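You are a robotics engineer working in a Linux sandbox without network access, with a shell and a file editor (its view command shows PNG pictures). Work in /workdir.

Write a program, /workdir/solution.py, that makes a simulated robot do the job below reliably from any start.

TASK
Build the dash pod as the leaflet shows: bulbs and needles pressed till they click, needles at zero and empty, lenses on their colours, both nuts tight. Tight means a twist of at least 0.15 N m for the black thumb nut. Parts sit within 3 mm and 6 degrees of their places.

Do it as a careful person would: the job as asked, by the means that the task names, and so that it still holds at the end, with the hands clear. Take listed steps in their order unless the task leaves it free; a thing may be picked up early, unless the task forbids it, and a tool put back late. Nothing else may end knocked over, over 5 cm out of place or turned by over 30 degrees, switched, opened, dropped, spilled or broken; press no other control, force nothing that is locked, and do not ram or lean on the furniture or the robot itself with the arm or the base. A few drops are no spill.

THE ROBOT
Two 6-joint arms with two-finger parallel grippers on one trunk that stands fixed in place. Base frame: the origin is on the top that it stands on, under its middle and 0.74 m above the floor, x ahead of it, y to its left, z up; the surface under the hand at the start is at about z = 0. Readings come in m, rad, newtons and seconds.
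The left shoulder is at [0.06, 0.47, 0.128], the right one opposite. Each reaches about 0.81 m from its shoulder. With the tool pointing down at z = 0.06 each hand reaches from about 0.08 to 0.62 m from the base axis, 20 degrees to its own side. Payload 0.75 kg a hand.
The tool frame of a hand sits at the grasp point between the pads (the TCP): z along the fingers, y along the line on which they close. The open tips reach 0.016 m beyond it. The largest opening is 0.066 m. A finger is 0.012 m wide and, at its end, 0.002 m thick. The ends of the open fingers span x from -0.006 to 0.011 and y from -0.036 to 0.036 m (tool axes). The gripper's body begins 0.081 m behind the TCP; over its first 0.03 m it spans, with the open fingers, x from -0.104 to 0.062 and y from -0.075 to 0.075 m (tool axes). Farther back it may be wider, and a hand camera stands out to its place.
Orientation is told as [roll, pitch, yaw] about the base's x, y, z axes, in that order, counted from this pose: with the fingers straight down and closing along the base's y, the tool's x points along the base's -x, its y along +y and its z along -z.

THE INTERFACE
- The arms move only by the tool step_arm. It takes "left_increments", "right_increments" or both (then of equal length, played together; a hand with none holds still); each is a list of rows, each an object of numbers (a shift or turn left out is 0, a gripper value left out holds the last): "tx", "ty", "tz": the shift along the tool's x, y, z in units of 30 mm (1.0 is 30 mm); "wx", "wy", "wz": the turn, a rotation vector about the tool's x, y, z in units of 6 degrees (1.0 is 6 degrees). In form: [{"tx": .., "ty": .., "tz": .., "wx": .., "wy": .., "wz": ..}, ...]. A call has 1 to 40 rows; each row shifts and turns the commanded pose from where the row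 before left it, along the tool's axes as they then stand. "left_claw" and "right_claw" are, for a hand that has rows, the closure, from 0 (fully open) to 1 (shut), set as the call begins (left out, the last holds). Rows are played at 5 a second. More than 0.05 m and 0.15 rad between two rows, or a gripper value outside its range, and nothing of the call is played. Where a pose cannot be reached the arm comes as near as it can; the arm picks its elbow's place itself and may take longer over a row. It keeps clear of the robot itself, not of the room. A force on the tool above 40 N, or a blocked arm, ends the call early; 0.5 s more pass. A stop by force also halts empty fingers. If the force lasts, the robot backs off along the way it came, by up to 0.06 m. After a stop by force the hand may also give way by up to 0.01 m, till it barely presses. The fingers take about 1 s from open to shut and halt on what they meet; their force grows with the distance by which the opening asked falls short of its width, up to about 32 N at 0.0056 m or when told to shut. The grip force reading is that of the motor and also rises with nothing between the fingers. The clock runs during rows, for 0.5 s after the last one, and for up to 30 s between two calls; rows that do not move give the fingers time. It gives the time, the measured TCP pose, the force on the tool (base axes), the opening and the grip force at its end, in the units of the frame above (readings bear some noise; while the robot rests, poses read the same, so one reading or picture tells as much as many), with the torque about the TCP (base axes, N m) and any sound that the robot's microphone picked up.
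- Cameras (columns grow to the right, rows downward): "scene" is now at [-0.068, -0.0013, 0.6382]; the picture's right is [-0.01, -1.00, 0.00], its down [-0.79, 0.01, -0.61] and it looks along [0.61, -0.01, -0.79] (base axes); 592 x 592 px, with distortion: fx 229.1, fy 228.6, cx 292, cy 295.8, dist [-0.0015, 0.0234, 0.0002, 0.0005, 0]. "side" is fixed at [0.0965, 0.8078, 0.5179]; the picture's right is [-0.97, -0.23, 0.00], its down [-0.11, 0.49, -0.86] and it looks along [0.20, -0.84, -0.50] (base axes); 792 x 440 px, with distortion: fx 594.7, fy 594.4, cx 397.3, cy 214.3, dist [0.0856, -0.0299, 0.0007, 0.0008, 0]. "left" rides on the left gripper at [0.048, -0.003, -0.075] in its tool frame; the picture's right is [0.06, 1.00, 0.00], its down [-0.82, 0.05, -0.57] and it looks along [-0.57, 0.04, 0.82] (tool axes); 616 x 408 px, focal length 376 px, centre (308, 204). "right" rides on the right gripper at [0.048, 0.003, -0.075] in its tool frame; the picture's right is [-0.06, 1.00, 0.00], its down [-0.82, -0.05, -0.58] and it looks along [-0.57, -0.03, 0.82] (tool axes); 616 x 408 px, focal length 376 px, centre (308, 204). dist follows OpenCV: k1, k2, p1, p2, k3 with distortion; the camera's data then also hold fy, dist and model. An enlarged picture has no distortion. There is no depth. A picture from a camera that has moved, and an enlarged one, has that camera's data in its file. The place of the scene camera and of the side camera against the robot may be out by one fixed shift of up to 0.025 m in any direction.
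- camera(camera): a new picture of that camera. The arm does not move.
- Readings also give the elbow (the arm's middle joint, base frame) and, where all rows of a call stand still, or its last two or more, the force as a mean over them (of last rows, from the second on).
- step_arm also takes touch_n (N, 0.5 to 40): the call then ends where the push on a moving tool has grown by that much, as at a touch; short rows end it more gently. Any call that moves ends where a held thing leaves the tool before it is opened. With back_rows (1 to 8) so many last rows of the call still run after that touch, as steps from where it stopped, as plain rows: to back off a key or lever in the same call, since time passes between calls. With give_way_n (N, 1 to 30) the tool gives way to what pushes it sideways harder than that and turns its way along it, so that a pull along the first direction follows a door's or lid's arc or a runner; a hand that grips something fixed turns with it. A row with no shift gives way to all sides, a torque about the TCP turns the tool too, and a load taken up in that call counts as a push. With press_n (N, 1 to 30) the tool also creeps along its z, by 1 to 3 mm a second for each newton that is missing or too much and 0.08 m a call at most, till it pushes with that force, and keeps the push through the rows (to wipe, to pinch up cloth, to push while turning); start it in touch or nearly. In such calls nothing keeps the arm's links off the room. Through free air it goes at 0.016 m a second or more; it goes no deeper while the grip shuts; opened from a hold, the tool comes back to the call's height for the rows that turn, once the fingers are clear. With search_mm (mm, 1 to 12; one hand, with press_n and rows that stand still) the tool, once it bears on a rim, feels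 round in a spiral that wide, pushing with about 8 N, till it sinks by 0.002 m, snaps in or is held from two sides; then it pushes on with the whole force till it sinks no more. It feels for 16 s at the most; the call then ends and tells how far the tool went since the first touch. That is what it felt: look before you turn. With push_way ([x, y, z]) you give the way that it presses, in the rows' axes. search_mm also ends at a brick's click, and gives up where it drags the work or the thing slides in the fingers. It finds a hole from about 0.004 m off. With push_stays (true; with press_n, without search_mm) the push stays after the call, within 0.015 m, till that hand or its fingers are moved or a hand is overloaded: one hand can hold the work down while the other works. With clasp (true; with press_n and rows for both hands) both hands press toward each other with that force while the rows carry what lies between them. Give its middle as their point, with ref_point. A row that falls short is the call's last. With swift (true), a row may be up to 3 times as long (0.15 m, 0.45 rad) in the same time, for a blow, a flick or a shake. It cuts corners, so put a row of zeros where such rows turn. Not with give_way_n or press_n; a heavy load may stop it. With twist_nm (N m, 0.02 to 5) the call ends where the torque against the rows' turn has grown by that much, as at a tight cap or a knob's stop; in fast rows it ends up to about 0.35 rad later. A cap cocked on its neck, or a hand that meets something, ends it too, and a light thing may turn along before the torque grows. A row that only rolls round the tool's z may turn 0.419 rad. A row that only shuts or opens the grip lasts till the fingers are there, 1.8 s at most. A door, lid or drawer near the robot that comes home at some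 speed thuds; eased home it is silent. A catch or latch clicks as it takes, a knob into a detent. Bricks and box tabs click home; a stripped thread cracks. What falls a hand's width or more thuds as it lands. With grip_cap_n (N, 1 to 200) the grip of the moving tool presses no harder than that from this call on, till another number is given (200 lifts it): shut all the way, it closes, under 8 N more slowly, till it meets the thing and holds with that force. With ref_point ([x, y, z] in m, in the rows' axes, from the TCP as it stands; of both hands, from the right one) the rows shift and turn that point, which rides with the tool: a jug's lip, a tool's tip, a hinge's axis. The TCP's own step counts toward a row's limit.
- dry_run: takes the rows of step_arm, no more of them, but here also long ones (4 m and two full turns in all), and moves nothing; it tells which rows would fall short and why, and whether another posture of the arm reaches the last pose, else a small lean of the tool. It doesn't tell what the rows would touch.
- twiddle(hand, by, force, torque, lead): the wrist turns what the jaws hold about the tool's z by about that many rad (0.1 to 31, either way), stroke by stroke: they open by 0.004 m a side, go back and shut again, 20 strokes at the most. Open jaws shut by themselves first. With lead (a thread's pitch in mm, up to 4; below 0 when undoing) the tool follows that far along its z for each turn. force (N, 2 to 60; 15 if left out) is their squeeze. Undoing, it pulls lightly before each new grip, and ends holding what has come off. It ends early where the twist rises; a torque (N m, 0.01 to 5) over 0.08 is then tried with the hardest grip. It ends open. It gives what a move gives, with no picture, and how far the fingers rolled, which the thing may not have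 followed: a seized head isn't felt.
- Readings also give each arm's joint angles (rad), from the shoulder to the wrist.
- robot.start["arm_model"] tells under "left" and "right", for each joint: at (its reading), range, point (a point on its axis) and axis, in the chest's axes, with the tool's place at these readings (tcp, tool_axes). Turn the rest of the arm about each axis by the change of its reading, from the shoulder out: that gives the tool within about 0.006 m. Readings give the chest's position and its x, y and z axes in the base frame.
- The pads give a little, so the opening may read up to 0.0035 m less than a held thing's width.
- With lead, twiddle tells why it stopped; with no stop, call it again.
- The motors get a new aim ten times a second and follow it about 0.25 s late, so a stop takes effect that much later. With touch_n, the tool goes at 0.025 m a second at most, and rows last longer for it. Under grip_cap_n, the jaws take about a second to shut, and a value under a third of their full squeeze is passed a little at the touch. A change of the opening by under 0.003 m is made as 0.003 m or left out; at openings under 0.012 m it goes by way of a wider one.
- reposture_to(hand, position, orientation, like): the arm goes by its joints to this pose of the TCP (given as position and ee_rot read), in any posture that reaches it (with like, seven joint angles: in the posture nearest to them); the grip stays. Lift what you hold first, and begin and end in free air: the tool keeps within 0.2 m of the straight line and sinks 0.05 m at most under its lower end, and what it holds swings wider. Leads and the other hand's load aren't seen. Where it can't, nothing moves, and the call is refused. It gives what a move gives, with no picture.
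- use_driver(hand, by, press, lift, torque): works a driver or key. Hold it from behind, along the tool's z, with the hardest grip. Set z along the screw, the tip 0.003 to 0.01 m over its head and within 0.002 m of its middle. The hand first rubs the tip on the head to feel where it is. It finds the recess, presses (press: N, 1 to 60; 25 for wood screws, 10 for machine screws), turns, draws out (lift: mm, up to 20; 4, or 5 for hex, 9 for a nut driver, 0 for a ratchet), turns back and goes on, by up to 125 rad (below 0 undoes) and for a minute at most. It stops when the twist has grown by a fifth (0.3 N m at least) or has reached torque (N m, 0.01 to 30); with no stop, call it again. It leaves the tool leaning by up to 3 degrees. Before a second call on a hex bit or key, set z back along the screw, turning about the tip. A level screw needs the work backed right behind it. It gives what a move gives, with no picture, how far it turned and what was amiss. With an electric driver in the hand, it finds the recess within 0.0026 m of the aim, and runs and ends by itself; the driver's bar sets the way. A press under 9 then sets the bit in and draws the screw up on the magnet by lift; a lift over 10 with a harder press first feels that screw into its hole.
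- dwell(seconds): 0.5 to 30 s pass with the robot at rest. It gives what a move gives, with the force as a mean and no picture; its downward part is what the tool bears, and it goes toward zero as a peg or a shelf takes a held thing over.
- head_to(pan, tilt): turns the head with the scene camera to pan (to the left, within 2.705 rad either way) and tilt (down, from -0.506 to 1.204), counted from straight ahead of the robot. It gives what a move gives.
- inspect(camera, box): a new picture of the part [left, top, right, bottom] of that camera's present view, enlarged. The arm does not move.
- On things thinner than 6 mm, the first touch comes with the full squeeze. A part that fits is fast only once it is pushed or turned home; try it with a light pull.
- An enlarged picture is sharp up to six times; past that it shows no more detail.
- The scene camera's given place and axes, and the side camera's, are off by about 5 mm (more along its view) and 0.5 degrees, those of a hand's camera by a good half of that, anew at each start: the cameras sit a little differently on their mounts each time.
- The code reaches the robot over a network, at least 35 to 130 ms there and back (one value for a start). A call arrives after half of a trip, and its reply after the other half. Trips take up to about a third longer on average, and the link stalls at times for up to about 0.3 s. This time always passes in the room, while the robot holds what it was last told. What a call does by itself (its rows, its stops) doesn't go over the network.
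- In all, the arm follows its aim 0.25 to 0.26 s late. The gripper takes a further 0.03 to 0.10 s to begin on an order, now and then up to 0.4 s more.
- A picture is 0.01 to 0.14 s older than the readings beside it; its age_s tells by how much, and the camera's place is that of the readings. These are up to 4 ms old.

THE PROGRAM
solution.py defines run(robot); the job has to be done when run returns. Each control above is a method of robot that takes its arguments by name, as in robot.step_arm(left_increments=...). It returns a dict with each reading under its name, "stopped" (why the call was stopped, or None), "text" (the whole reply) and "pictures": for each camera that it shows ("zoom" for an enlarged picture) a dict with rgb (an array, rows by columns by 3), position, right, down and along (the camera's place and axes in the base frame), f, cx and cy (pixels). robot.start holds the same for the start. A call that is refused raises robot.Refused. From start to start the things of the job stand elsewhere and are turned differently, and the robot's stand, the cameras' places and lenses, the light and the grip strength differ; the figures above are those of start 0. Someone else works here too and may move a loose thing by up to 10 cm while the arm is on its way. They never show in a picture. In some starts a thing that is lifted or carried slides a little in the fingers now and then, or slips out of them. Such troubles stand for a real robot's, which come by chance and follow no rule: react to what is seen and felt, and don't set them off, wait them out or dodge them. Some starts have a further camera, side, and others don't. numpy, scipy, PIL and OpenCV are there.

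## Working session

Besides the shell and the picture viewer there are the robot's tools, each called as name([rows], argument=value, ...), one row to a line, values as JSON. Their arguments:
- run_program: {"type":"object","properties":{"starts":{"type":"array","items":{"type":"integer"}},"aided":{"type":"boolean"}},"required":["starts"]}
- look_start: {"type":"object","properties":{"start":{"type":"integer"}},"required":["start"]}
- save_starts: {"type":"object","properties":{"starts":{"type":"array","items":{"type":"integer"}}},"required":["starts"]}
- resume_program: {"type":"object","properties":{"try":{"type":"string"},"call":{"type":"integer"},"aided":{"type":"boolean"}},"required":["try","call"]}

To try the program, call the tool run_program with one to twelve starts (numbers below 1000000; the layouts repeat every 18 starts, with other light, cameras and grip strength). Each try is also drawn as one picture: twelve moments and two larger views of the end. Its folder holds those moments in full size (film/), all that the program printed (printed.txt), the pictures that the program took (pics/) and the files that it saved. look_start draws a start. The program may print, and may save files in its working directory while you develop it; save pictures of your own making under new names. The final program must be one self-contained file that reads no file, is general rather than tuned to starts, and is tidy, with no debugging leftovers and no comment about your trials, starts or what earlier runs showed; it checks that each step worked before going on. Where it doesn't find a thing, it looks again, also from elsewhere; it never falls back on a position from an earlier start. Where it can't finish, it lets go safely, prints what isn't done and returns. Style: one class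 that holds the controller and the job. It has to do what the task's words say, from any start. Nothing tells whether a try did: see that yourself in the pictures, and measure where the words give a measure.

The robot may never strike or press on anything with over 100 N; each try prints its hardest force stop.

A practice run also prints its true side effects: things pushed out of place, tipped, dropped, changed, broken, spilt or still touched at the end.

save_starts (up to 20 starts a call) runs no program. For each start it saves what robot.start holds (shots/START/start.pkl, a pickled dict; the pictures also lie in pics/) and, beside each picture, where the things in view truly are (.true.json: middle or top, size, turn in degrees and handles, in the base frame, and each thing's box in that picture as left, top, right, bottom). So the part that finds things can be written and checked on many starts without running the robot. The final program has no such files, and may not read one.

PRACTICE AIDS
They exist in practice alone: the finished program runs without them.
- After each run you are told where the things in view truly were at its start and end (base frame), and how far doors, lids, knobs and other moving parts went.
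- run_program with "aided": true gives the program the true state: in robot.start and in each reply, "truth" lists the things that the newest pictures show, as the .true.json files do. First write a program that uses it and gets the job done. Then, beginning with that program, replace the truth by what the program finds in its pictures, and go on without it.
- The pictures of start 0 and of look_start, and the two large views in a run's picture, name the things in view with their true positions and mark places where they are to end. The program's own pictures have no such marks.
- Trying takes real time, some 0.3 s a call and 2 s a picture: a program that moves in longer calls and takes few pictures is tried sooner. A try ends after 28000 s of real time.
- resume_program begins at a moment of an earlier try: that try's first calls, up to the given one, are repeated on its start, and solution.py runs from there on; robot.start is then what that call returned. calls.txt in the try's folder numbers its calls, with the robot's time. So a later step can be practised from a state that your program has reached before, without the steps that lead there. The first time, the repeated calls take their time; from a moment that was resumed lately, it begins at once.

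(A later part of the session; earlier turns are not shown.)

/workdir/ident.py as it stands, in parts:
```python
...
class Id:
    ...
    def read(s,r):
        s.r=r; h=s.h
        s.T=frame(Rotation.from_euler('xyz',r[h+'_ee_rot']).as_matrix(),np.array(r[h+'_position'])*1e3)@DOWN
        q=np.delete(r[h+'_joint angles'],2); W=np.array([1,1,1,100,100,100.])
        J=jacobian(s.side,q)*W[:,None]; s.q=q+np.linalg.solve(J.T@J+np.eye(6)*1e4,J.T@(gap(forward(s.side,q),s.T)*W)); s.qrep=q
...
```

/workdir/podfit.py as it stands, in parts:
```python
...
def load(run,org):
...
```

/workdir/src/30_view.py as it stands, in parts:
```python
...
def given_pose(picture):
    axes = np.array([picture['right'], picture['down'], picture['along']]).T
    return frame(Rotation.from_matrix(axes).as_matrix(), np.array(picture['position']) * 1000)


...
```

View /workdir/tmp/c174.png

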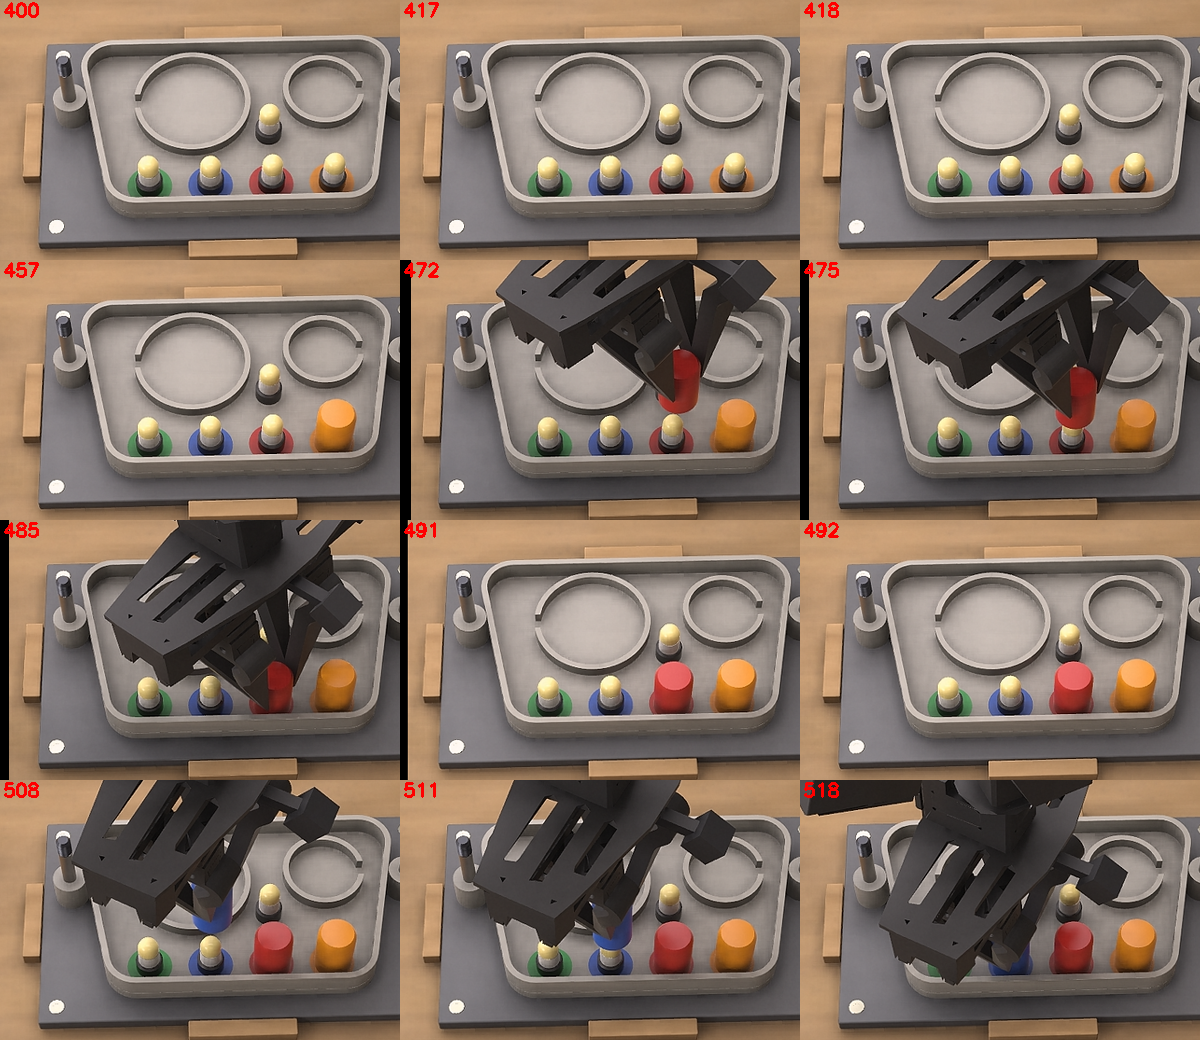

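run_program(starts=[184,185,186,187,441,467], aided=false)

```text
start 184: the program ran to its end; ended at 1592 s after 964 calls; force stops 0; side effects: none; picture: runs/056_start184/film.png
truly, at the start (base frame, m): green lamp lens middle [0.33, 0.313, 0.027], turned 5.0 degrees; blue lamp lens middle [0.315, 0.2, 0.027], turned -90.0 degrees; red lamp lens middle [0.368, 0.413, 0.01], turned 1.0 degrees; orange lamp lens middle [0.315, 0.252, 0.027], turned -90.0 degrees; speedometer middle [0.41, 0.233, 0.027], turned -90.0 degrees; fuel gauge middle [0.448, 0.31, 0.027], turned 88.0 degrees; dash pod cover middle [0.411, -0.198, 0.034], turned -90.0 degrees; dash bulb middle [0.249, 0.383, 0.018], turned 1.0 degrees; dash bulb middle [0.219, 0.318, 0.018], turned 15.0 degrees; dash bulb middle [0.278, 0.248, 0.018], turned -123.0 degrees; dash bulb middle [0.214, 0.267, 0.018], turned 51.0 degrees; dash bulb middle [0.213, 0.181, 0.018], turned -2.0 degrees; long needle middle [0.249, -0.124, 0.017], turned -90.0 degrees; short needle middle [0.286, -0.166, 0.017], turned -90.0 degrees; black thumb nut middle [0.259, -0.282, 0.019], turned 44.0 degrees; black thumb nut middle [0.305, -0.299, 0.019], turned -37.0 degrees
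truly, at the end (base frame, m): green lamp lens middle [0.322, 0.09, 0.041], turned 46.0 degrees; blue lamp lens middle [0.322, 0.056, 0.041], turned -44.0 degrees; red lamp lens middle [0.322, 0.022, 0.041], turned -150.0 degrees; orange lamp lens middle [0.323, -0.012, 0.041], turned 56.0 degrees; speedometer middle [0.375, 0.068, 0.041], turned -90.0 degrees; fuel gauge middle [0.382, -0.014, 0.041], turned -91.0 degrees; dash pod cover middle [0.359, 0.039, 0.06], turned -90.0 degrees; dash bulb middle [0.322, 0.022, 0.039], turned 180.0 degrees; dash bulb middle [0.322, 0.09, 0.039], turned -158.0 degrees; dash bulb middle [0.322, 0.056, 0.039], turned 15.0 degrees; dash bulb middle [0.322, -0.012, 0.039], turned 46.0 degrees; dash bulb middle [0.355, 0.022, 0.039], turned 59.0 degrees; long needle middle [0.369, 0.071, 0.055], turned -90.0 degrees; short needle middle [0.382, -0.006, 0.055], turned -91.0 degrees; black thumb nut middle [0.375, 0.135, 0.072], turned 57.0 degrees; black thumb nut middle [0.375, -0.057, 0.072], turned -143.0 degrees
Trouble: the fuel gauge is not where it was
The dash pod is built.

start 185: the program ran to its end; ended at 1506 s after 945 calls; force stops 0; side effects: none; picture: runs/056_start185/film.png
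truly, at the start (base frame, m): green lamp lens middle [0.326, 0.342, 0.027], turned -165.0 degrees; blue lamp lens middle [0.258, 0.214, 0.027], turned -136.0 degrees; red lamp lens middle [0.298, 0.421, 0.01], turned -4.0 degrees; orange lamp lens middle [0.249, 0.276, 0.027], turned 51.0 degrees; speedometer middle [0.343, 0.231, 0.027], turned -172.0 degrees; fuel gauge middle [0.384, 0.362, 0.027], turned -37.0 degrees; dash pod cover middle [0.398, -0.276, 0.032], turned 176.0 degrees; dash bulb middle [0.217, 0.406, 0.006], turned -127.0 degrees; dash bulb middle [0.199, 0.363, 0.018], turned -89.0 degrees; dash bulb middle [0.167, 0.271, 0.018], turned -67.0 degrees; dash bulb middle [0.2, 0.225, 0.025], turned -90.0 degrees; dash bulb middle [0.168, 0.159, 0.018], turned 28.0 degrees; long needle middle [0.171, -0.088, 0.017], turned 118.0 degrees; short needle middle [0.216, -0.113, 0.017], turned -111.0 degrees; black thumb nut middle [0.202, -0.204, 0.019], turned -130.0 degrees; black thumb nut middle [0.255, -0.255, 0.019], turned -90.0 degrees
truly, at the end (base frame, m): green lamp lens middle [0.272, 0.091, 0.041], turned -144.0 degrees; blue lamp lens middle [0.272, 0.056, 0.041], turned 75.0 degrees; red lamp lens middle [0.273, 0.022, 0.041], turned -60.0 degrees; orange lamp lens middle [0.272, -0.011, 0.041], turned -129.0 degrees; speedometer middle [0.325, 0.068, 0.041], turned -90.0 degrees; fuel gauge middle [0.331, -0.014, 0.041], turned -91.0 degrees; dash pod cover middle [0.311, 0.039, 0.06], turned -90.0 degrees; dash bulb middle [0.272, 0.057, 0.039], turned -165.0 degrees; dash bulb middle [0.272, 0.091, 0.039], turned 29.0 degrees; dash bulb middle [0.305, 0.022, 0.039], turned -179.0 degrees; dash bulb middle [0.272, -0.011,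 0.039], turned 105.0 degrees; dash bulb middle [0.272, 0.023, 0.039], turned 14.0 degrees; long needle middle [0.32, 0.071, 0.055], turned -90.0 degrees; short needle middle [0.331, -0.007, 0.055], turned -91.0 degrees; black thumb nut middle [0.326, 0.135, 0.072], turned 68.0 degrees; black thumb nut middle [0.325, -0.057, 0.072], turned 171.0 degrees
The dash pod is built.

start 186: the program ran to its end; ended at 1812 s after 1118 calls; force stops 0; side effects: none; picture: runs/056_start186/film.png
truly, at the start (base frame, m): green lamp lens middle [0.383, 0.31, 0.027], turned 115.0 degrees; blue lamp lens middle [0.315, 0.2, 0.027], turned -90.0 degrees; red lamp lens middle [0.374, 0.363, 0.027], turned 79.0 degrees; orange lamp lens middle [0.315, 0.252, 0.027], turned -90.0 degrees; speedometer middle [0.42, 0.23, 0.027], turned -36.0 degrees; fuel gauge middle [0.437, 0.316, 0.027], turned 104.0 degrees; dash pod cover middle [0.411, -0.198, 0.034], turned -90.0 degrees; dash bulb middle [0.263, 0.376, 0.018], turned 1.0 degrees; dash bulb middle [0.25, 0.305, 0.025], turned -90.0 degrees; dash bulb middle [0.22, 0.285, 0.018], turned -87.0 degrees; dash bulb middle [0.25, 0.225, 0.025], turned -90.0 degrees; dash bulb middle [0.273, 0.153, 0.018], turned 10.0 degrees; long needle middle [0.255, -0.098, 0.017], turned -177.0 degrees; short needle middle [0.255, -0.181, 0.017], turned -90.0 degrees; black thumb nut middle [0.265, -0.233, 0.019], turned -69.0 degrees; black thumb nut middle [0.31, -0.227, 0.019], turned 77.0 degrees
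truly, at the end (base frame, m): green lamp lens middle [0.322, 0.091, 0.041], turned 133.0 degrees; blue lamp lens middle [0.323, 0.057, 0.041], turned -15.0 degrees; red lamp lens middle [0.323, 0.023, 0.041], turned 134.0 degrees; orange lamp lens middle [0.323, -0.011, 0.041], turned -48.0 degrees; speedometer middle [0.376, 0.068, 0.041], turned -90.0 degrees; fuel gauge middle [0.382, -0.013, 0.041], turned -90.0 degrees; dash pod cover middle [0.36, 0.04, 0.06], turned -90.0 degrees; dash bulb middle [0.322, 0.057, 0.039], turned 1.0 degrees; dash bulb middle [0.355, 0.023, 0.039], turned 59.0 degrees; dash bulb middle [0.322, 0.023, 0.039], turned -179.0 degrees; dash bulb middle [0.322, -0.011, 0.039], turned -130.0 degrees; dash bulb middle [0.323, 0.091, 0.039], turned 89.0 degrees; long needle middle [0.37, 0.071, 0.055], turned -90.0 degrees; short needle middle [0.382, -0.006, 0.055], turned -91.0 degrees; black thumb nut middle [0.375, -0.056, 0.072], turned 157.0 degrees; black thumb nut middle [0.376, 0.136, 0.072], turned -175.0 degrees
Trouble: the bulb sits askew in the hand
Trouble: the speedometer does not go into its seat
The dash pod is built.

start 187: the program ran to its end; ended at 1636 s after 1013 calls; force stops 0; side effects: none; picture: runs/056_start187/film.png
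truly, at the start (base frame, m): green lamp lens middle [0.424, 0.26, 0.027], turned -6.0 degrees; blue lamp lens middle [0.315, 0.15, 0.027], turned -90.0 degrees; red lamp lens middle [0.417, 0.334, 0.027], turned -154.0 degrees; orange lamp lens middle [0.314, 0.231, 0.027], turned 79.0 degrees; speedometer middle [0.41, 0.183, 0.027], turned -90.0 degrees; fuel gauge middle [0.291, 0.337, 0.027], turned -97.0 degrees; dash pod cover middle [0.411, -0.248, 0.034], turned -90.0 degrees; dash bulb middle [0.25, 0.295, 0.025], turned -90.0 degrees; dash bulb middle [0.25, 0.255, 0.025], turned -90.0 degrees; dash bulb middle [0.25, 0.215, 0.025], turned -90.0 degrees; dash bulb middle [0.227, 0.161, 0.018], turned 8.0 degrees; dash bulb middle [0.25, 0.135, 0.025], turned -90.0 degrees; long needle middle [0.251, -0.147, 0.017], turned -171.0 degrees; short needle middle [0.288, -0.247, 0.017], turned 139.0 degrees; black thumb nut middle [0.191, -0.266, 0.012], turned 88.0 degrees; black thumb nut middle [0.321, -0.339, 0.019], turned -111.0 degrees
truly, at the end (base frame, m): green lamp lens middle [0.322, 0.04, 0.041], turned -11.0 degrees; blue lamp lens middle [0.322, 0.006, 0.041], turned -5.0 degrees; red lamp lens middle [0.323, -0.028, 0.041], turned -90.0 degrees; orange lamp lens middle [0.322, -0.061, 0.041], turned -133.0 degrees; speedometer middle [0.376, 0.019, 0.041], turned -90.0 degrees; fuel gauge middle [0.381, -0.064, 0.041], turned -91.0 degrees; dash pod cover middle [0.36, -0.011, 0.06], turned -90.0 degrees; dash bulb middle [0.322, -0.027, 0.039], turned 69.0 degrees; dash bulb middle [0.322, 0.006, 0.039], turned -135.0 degrees; dash bulb middle [0.322, -0.061, 0.039], turned -140.0 degrees; dash bulb middle [0.323, 0.041, 0.039], turned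 -164.0 degrees; dash bulb middle [0.355, -0.027, 0.039], turned 2.0 degrees; long needle middle [0.37, 0.022, 0.055], turned -89.0 degrees; short needle middle [0.381, -0.057, 0.055], turned -90.0 degrees; black thumb nut middle [0.375, -0.106, 0.072], turned 75.0 degrees; black thumb nut middle [0.376, 0.086, 0.072], turned -16.0 degrees
Trouble: the bulb does not go into its seat
The dash pod is built.

start 441: the program ran to its end; ended at 1637 s after 1061 calls; force stops 0; side effects: none; picture: runs/056_start441/film.png
truly, at the start (base frame, m): green lamp lens middle [0.265, 0.251, 0.027], turned 66.0 degrees; blue lamp lens middle [0.215, 0.15, 0.027], turned -90.0 degrees; red lamp lens middle [0.287, 0.312, 0.027], turned -104.0 degrees; orange lamp lens middle [0.215, 0.202, 0.027], turned -90.0 degrees; speedometer middle [0.291, 0.162, 0.027], turned -134.0 degrees; fuel gauge middle [0.361, 0.341, 0.027], turned 135.0 degrees; dash pod cover middle [0.311, -0.248, 0.034], turned -90.0 degrees; dash bulb middle [0.103, 0.336, 0.006], turned 8.0 degrees; dash bulb middle [0.12, 0.236, 0.018], turned 54.0 degrees; dash bulb middle [0.175, 0.185, 0.018], turned 55.0 degrees; dash bulb middle [0.099, 0.173, 0.006], turned 155.0 degrees; dash bulb middle [0.15, 0.135, 0.025], turned -90.0 degrees; long needle middle [0.149, -0.174, 0.017], turned -90.0 degrees; short needle middle [0.189, -0.199, 0.017], turned 95.0 degrees; black thumb nut middle [0.139, -0.346, 0.019], turned 180.0 degrees; black thumb nut middle [0.207, -0.269, 0.019], turned 9.0 degrees
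truly, at the end (base frame, m): green lamp lens middle [0.223, 0.041, 0.041], turned 105.0 degrees; blue lamp lens middle [0.222, 0.007, 0.041], turned -25.0 degrees; red lamp lens middle [0.222, -0.027, 0.041], turned -102.0 degrees; orange lamp lens middle [0.222, -0.061, 0.041], turned 38.0 degrees; speedometer middle [0.275, 0.019, 0.041], turned -91.0 degrees; fuel gauge middle [0.281, -0.064, 0.041], turned -90.0 degrees; dash pod cover middle [0.26, -0.011, 0.06], turned -90.0 degrees; dash bulb middle [0.222, 0.041, 0.039], turned 179.0 degrees; dash bulb middle [0.255, -0.027, 0.039], turned 150.0 degrees; dash bulb middle [0.222, -0.027, 0.039], turned 119.0 degrees; dash bulb middle [0.222, -0.061, 0.039], turned -136.0 degrees; long needle middle [0.269, 0.021, 0.055], turned -91.0 degrees; short needle middle [0.281, -0.057, 0.055], turned -90.0 degrees; black thumb nut middle [0.275, -0.106, 0.072], turned -54.0 degrees; black thumb nut middle [0.276, 0.086, 0.072], turned -160.0 degrees
Trouble: the left arm was stopped: stopped in row 8 (left hand): the force on the tool changed by as much as was asked; the commanded pose now lies on the row's line, as far along as the tool got
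Trouble: the left arm was stopped: stopped in row 8 (left hand): the force on the tool changed by as much as was asked; the commanded pose now lies on the row's line, as far along as the tool got
Trouble: the nut is not where it was
The dash pod is built.

start 467: the program ran to its end; ended at 1514 s after 948 calls; force stops 0; side effects: none; picture: runs/056_start467/film.png
truly, at the start (base frame, m): green lamp lens middle [0.266, 0.253, 0.027], turned -165.0 degrees; blue lamp lens middle [0.191, 0.138, 0.027], turned 32.0 degrees; red lamp lens middle [0.222, 0.36, 0.015], turned -60.0 degrees; orange lamp lens middle [0.215, 0.202, 0.027], turned -90.0 degrees; speedometer middle [0.351, 0.212, 0.027], turned 176.0 degrees; fuel gauge middle [0.409, 0.335, 0.021], turned 73.0 degrees; dash pod cover middle [0.311, -0.248, 0.034], turned -90.0 degrees; dash bulb middle [0.16, 0.372, 0.006], turned 175.0 degrees; dash bulb middle [0.078, 0.306, 0.006], turned -133.0 degrees; dash bulb middle [0.092, 0.157, 0.006], turned -167.0 degrees; dash bulb middle [0.15, 0.175, 0.025], turned -90.0 degrees; dash bulb middle [0.113, 0.114, 0.018], turned 61.0 degrees; long needle middle [0.137, -0.166, 0.017], turned 85.0 degrees; short needle middle [0.174, -0.23, 0.017], turned 81.0 degrees; black thumb nut middle [0.124, -0.274, 0.019], turned -154.0 degrees; black thumb nut middle [0.229, -0.303, 0.019], turned -92.0 degrees
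truly, at the end (base frame, m): green lamp lens middle [0.223, 0.04, 0.041], turned -143.0 degrees; blue lamp lens middle [0.222, 0.006, 0.041], turned 116.0 degrees; red lamp lens middle [0.223, -0.028, 0.041], turned 20.0 degrees; orange lamp lens middle [0.222, -0.061, 0.041], turned 136.0 degrees; speedometer middle [0.275, 0.018, 0.041], turned -90.0 degrees; fuel gauge middle [0.282, -0.063, 0.041], turned -90.0 degrees; dash pod cover middle [0.26, -0.011, 0.06], turned -90.0 degrees; dash bulb middle [0.222, -0.028, 0.039], turned -86.0 degrees; dash bulb middle [0.223, 0.006, 0.039], turned 58.0 degrees; dash bulb middle [0.223, 0.04, 0.039], turned -115.0 degrees; dash bulb middle [0.222, -0.062, 0.039], turned 121.0 degrees; dash bulb middle [0.255, -0.028, 0.039], turned 75.0 degrees; long needle middle [0.27, 0.021, 0.055], turned -90.0 degrees; short needle middle [0.282, -0.056, 0.055], turned -91.0 degrees; black thumb nut middle [0.275, -0.107, 0.072], turned -107.0 degrees; black thumb nut middle [0.276, 0.085, 0.072], turned 109.0 degrees
The dash pod is built.
```

```bash
cd /workdir && cmp solution.py runs/056_start441/solution.py && cmp solution.py tmp/final_055.py && echo same; grep -n -B3 -A1 reposture runs/056_start441/calls.txt | cut -d: -f2- | awk '{printf "%s | ", $0} END{print ""}'; grep reposture runs/055_start173/calls.txt
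```

```text
same
1 1.6 s reposture_to | 2-2 6.5 s step_arm | 3 7.3 s reposture_to | 4-4 11.9 s step_arm | -- | 234-234 410.9 s camera | 235-235 413.3 s step_arm | 236-236 415.6 s step_arm | 237 416.4 s reposture_to | 238-238 417.9 s step_arm | 239-239 421.4 s step_arm | 240 422.1 s reposture_to | 241 422.9 s reposture_to | 242-242 431.5 s step_arm | -- | 259-259 452.5 s inspect | 260-260 452.6 s camera | 261-261 455.1 s step_arm | 262 455.8 s reposture_to | 263-263 457.4 s step_arm | 264-264 460.8 s step_arm | 265 461.5 s reposture_to | 266 462.3 s reposture_to | 267-267 470.9 s step_arm | -- | 907-907 1420.1 s step_arm | 908-908 1424.5 s step_arm | 909-909 1424.5 s camera | 910 1427.0 s reposture_to | 911-911 1428.6 s step_arm | 912-912 1432.0 s step_arm | 913 1432.7 s reposture_to | 914-914 1437.1 s step_arm | 
1 1.6 s reposture_to
3 6.2 s reposture_to
651 1036.6 s reposture_to
652 1037.4 s reposture_to
655 1041.2 s reposture_to
859 1357.2 s reposture_to
862 1363.0 s reposture_to
```

```bash
cd /workdir && ls runs/056_start441/pics | grep png | awk -F_ '($1>=222 && $1<=236)||($1>=254 && $1<=262)' | tr '\n' ' '; ls runs/055_start173/pics | grep png | awk -F_ '($1>=640 && $1<=652)' | tr '\n' ' '; python - <<'EOF'
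import glob,cv2,json,numpy as np
def tile(f):
    im=cv2.imread(f); h,w=im.shape[:2]
    if 'zoom' in f: im=im[h//2-w//6:h//2+w//6, w//4:3*w//4]
    t=cv2.resize(im,(400,266),interpolation=cv2.INTER_AREA); cv2.putText(t,f.split('start')[-1].replace('/pics/',' ')[:-4],(3,16),0,.55,(0,0,255),2); return t
def pics(d,a,b): return [f for f in sorted(glob.glob('/workdir/runs/%s/pics/*.png'%d)) if a<=int(f.split('/')[-1].split('_')[0])<=b]
out=[tile(f) for f in pics('056_start441',222,236)[-3:]+pics('056_start441',254,262)[-3:]+pics('055_start173',640,652)[-2:]]
# pod view with all five bulbs, in 441
c5=[]
for f in pics('056_start441',380,520):
    if 'zoom' not in f: continue
    c=json.load(open(f[:-4]+'.json')); d=np.array([0.245,-0.01,0.04])-c['position']
    u=c['cx']+c['f']*d@c['right']/(d@c['along']); v=c['cy']+c['f']*d@c['down']/(d@c['along'])
    im=cv2.imread(f); h=c['f']*0.115/np.linalg.norm(d)
    if h*0.8<u<im.shape[1]-h*0.8 and h*.5<v<im.shape[0]-h*.5:
        s=200/h; t=cv2.warpAffine(im,np.array([[s,0,200-s*u],[0,s,130-s*v]]),(400,266),flags=cv2.INTER_CUBIC); cv2.putText(t,'441 '+f.split('/')[-1],(3,16),0,.55,(0,0,255),2); c5.append(t)
out+=[c5[i] for i in np.linspace(len(c5)//3,len(c5)-1,4).astype(int)]
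cv2.imwrite('/workdir/tmp/c441.png',np.vstack([np.hstack(out[i:i+3]) for i in range(0,12,3)]))
EOF
```

```text
223_left.png 232_zoom.png 233_left.png 258_left.png 260_zoom.png 261_zoom.png 262_zoom.png 644_zoom.png 645_right.png 650_right.png 
```

View /workdir/tmp/c441.png

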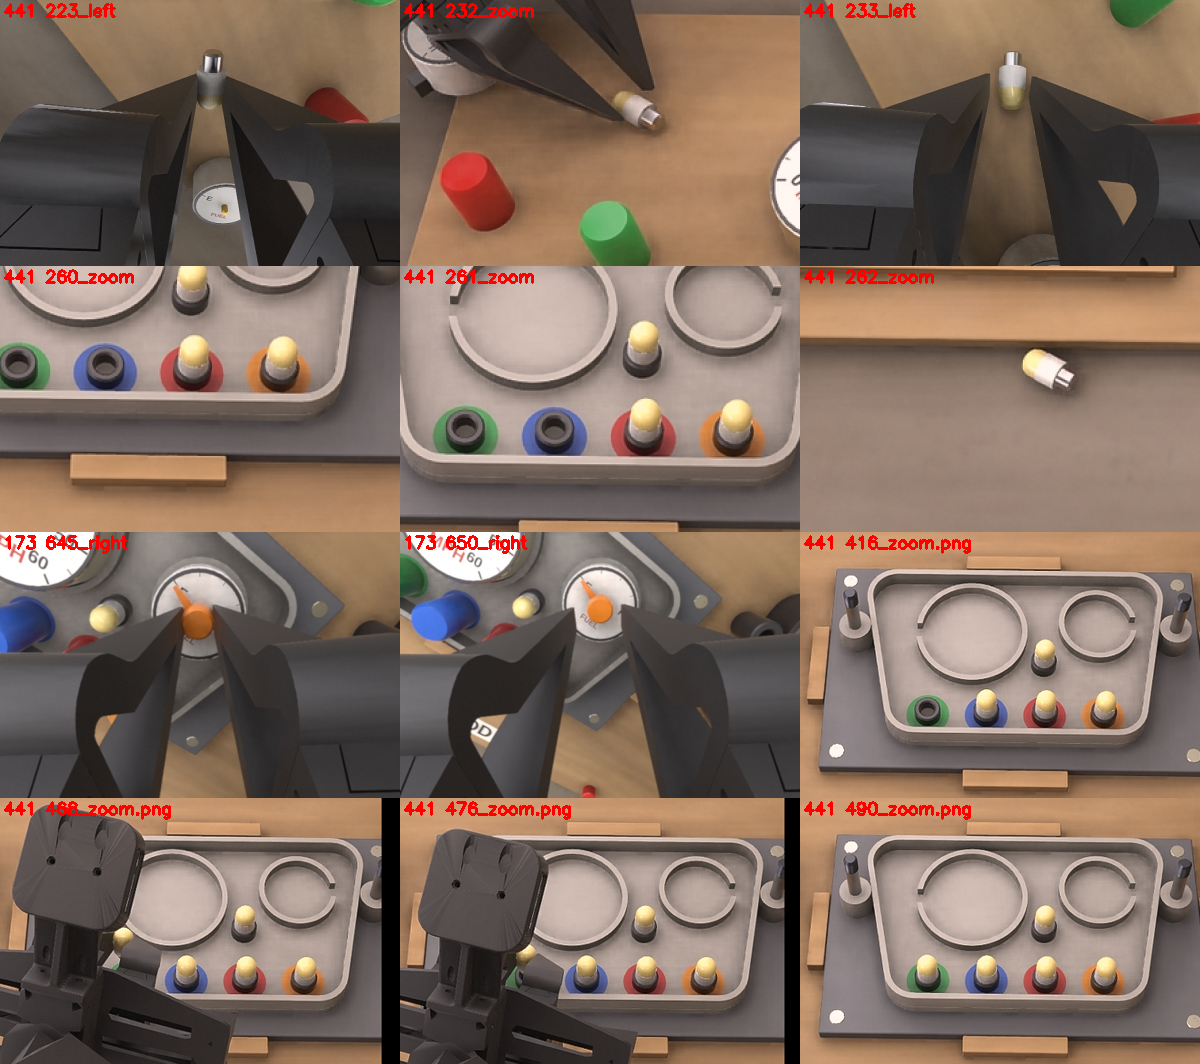

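```bash
cd /workdir && python - <<'EOF'
import glob,cv2,json,numpy as np
d='/workdir/runs/056_start441'
calls=[l.split() for l in open(d+'/calls.txt') if l[0].isdigit()]
zs=[int(c[0]) for c in calls if c[-1]=='inspect']
num=lambda f:int(f.split('/')[-1].split('_')[0])
fz=sorted(glob.glob(d+'/pics/*zoom.png'),key=num); print(len(zs),len(fz))
allp=sorted(glob.glob(d+'/pics/*.png'),key=num)
out=[]
for stop in (236,261):
    i=max(k for k,z in enumerate(zs) if z<stop); off=num(fz[i])-zs[i]; print(stop,zs[i],off)
    sel=[f for f in allp if stop+off-12<=num(f)<=stop+off+3]; print([f.split('/')[-1] for f in sel])
    for f in sel[-3:]:
        im=cv2.imread(f); s=min(480/im.shape[1],400/im.shape[0]); t=cv2.warpAffine(im,np.array([[s,0,0],[0,s,0]]),(480,400),flags=cv2.INTER_AREA); cv2.putText(t,f.split('/')[-1],(3,16),0,.55,(0,0,255),2); out.append(t)
        if 'left' in f: print(f,open(f[:-4]+'.json').read())
cv2.imwrite('/workdir/tmp/c441.png',np.vstack([np.hstack(out[i:i+3]) for i in range(0,6,3)]))
print(' | '.join(' '.join(c) for c in calls[222:264]))
EOF
```

```text
212 212
236 233 36
['260_zoom.png', '261_zoom.png', '262_zoom.png', '265_left.png', '269_zoom.png', '270_left.png']
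/workdir/runs/056_start441/pics/265_left.png {"position": [0.1167, 0.1618, 0.1373], "right": [-0.4468, -0.8941, -0.0305], "down": [-0.8579, 0.4187, 0.2977], "along": [-0.2534, 0.1592, -0.9542], "f": 375.8, "cx": 308.0, "cy": 204.0, "age_s": 0.125}
/workdir/runs/056_start441/pics/270_left.png {"position": [0.1157, 0.1623, 0.1162], "right": [-0.4565, -0.8895, -0.0179], "down": [-0.8509, 0.4306, 0.3007], "along": [-0.2599, 0.1525, -0.9535], "f": 375.8, "cx": 308.0, "cy": 204.0, "age_s": 0.116}
261 259 37
['286_zoom.png', '287_zoom.png', '288_zoom.png', '289_zoom.png', '290_zoom.png', '293_left.png', '296_zoom.png', '297_left.png']
/workdir/runs/056_start441/pics/293_left.png {"position": [0.1161, 0.1618, 0.1376], "right": [-0.4498, -0.8927, -0.0261], "down": [-0.8562, 0.4227, 0.297], "along": [-0.2541, 0.156, -0.9545], "f": 375.8, "cx": 308.0, "cy": 204.0, "age_s": 0.124}
/workdir/runs/056_start441/pics/297_left.png {"position": [0.1145, 0.1607, 0.1161], "right": [-0.4559, -0.8898, -0.0213], "down": [-0.8509, 0.4287, 0.3037], "along": [-0.2612, 0.1565, -0.9525], "f": 375.8, "cx": 308.0, "cy": 204.0, "age_s": 0.124}
223 389.8 s camera | 224 396.2 s step_arm | 225 396.3 s inspect | 226 396.9 s inspect | 227 397.3 s inspect | 228 398.5 s step_arm | 229 407.1 s step_arm | 230 407.2 s camera | 231 409.0 s step_arm | 232 410.8 s step_arm | 233 410.8 s inspect | 234 410.9 s camera | 235 413.3 s step_arm | 236 415.6 s step_arm | 237 416.4 s reposture_to | 238 417.9 s step_arm | 239 421.4 s step_arm | 240 422.1 s reposture_to | 241 422.9 s reposture_to | 242 431.5 s step_arm | 243 431.5 s inspect | 244 431.6 s inspect | 245 431.6 s inspect | 246 431.7 s inspect | 247 431.8 s inspect | 248 431.8 s inspect | 249 431.9 s inspect | 250 431.9 s inspect | 251 432.0 s inspect | 252 432.1 s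 inspect | 253 439.1 s inspect | 254 440.4 s step_arm | 255 449.0 s step_arm | 256 449.0 s camera | 257 450.7 s step_arm | 258 452.4 s step_arm | 259 452.5 s inspect | 260 452.6 s camera | 261 455.1 s step_arm | 262 455.8 s reposture_to | 263 457.4 s step_arm | 264 460.8 s step_arm
```

View /workdir/tmp/c441.png

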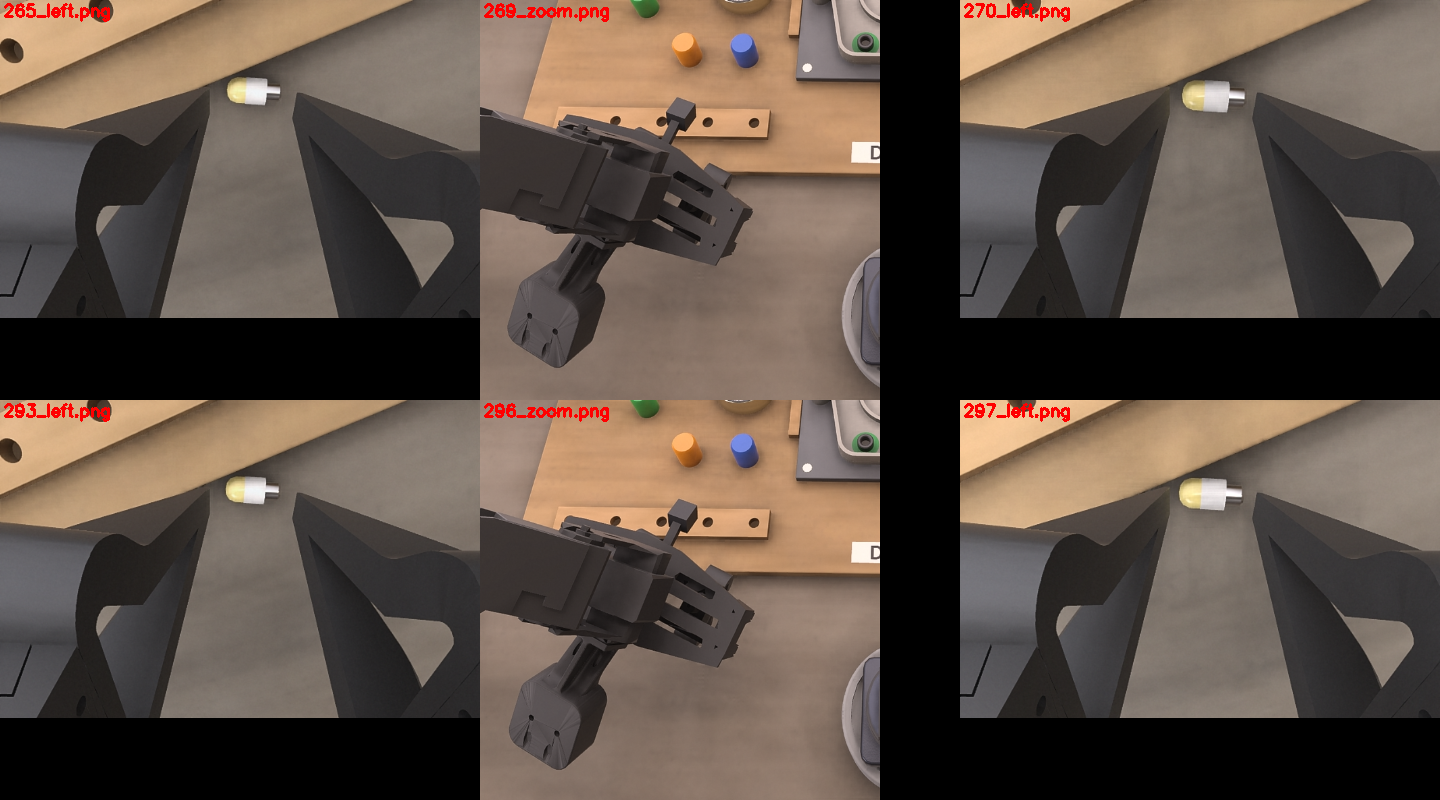

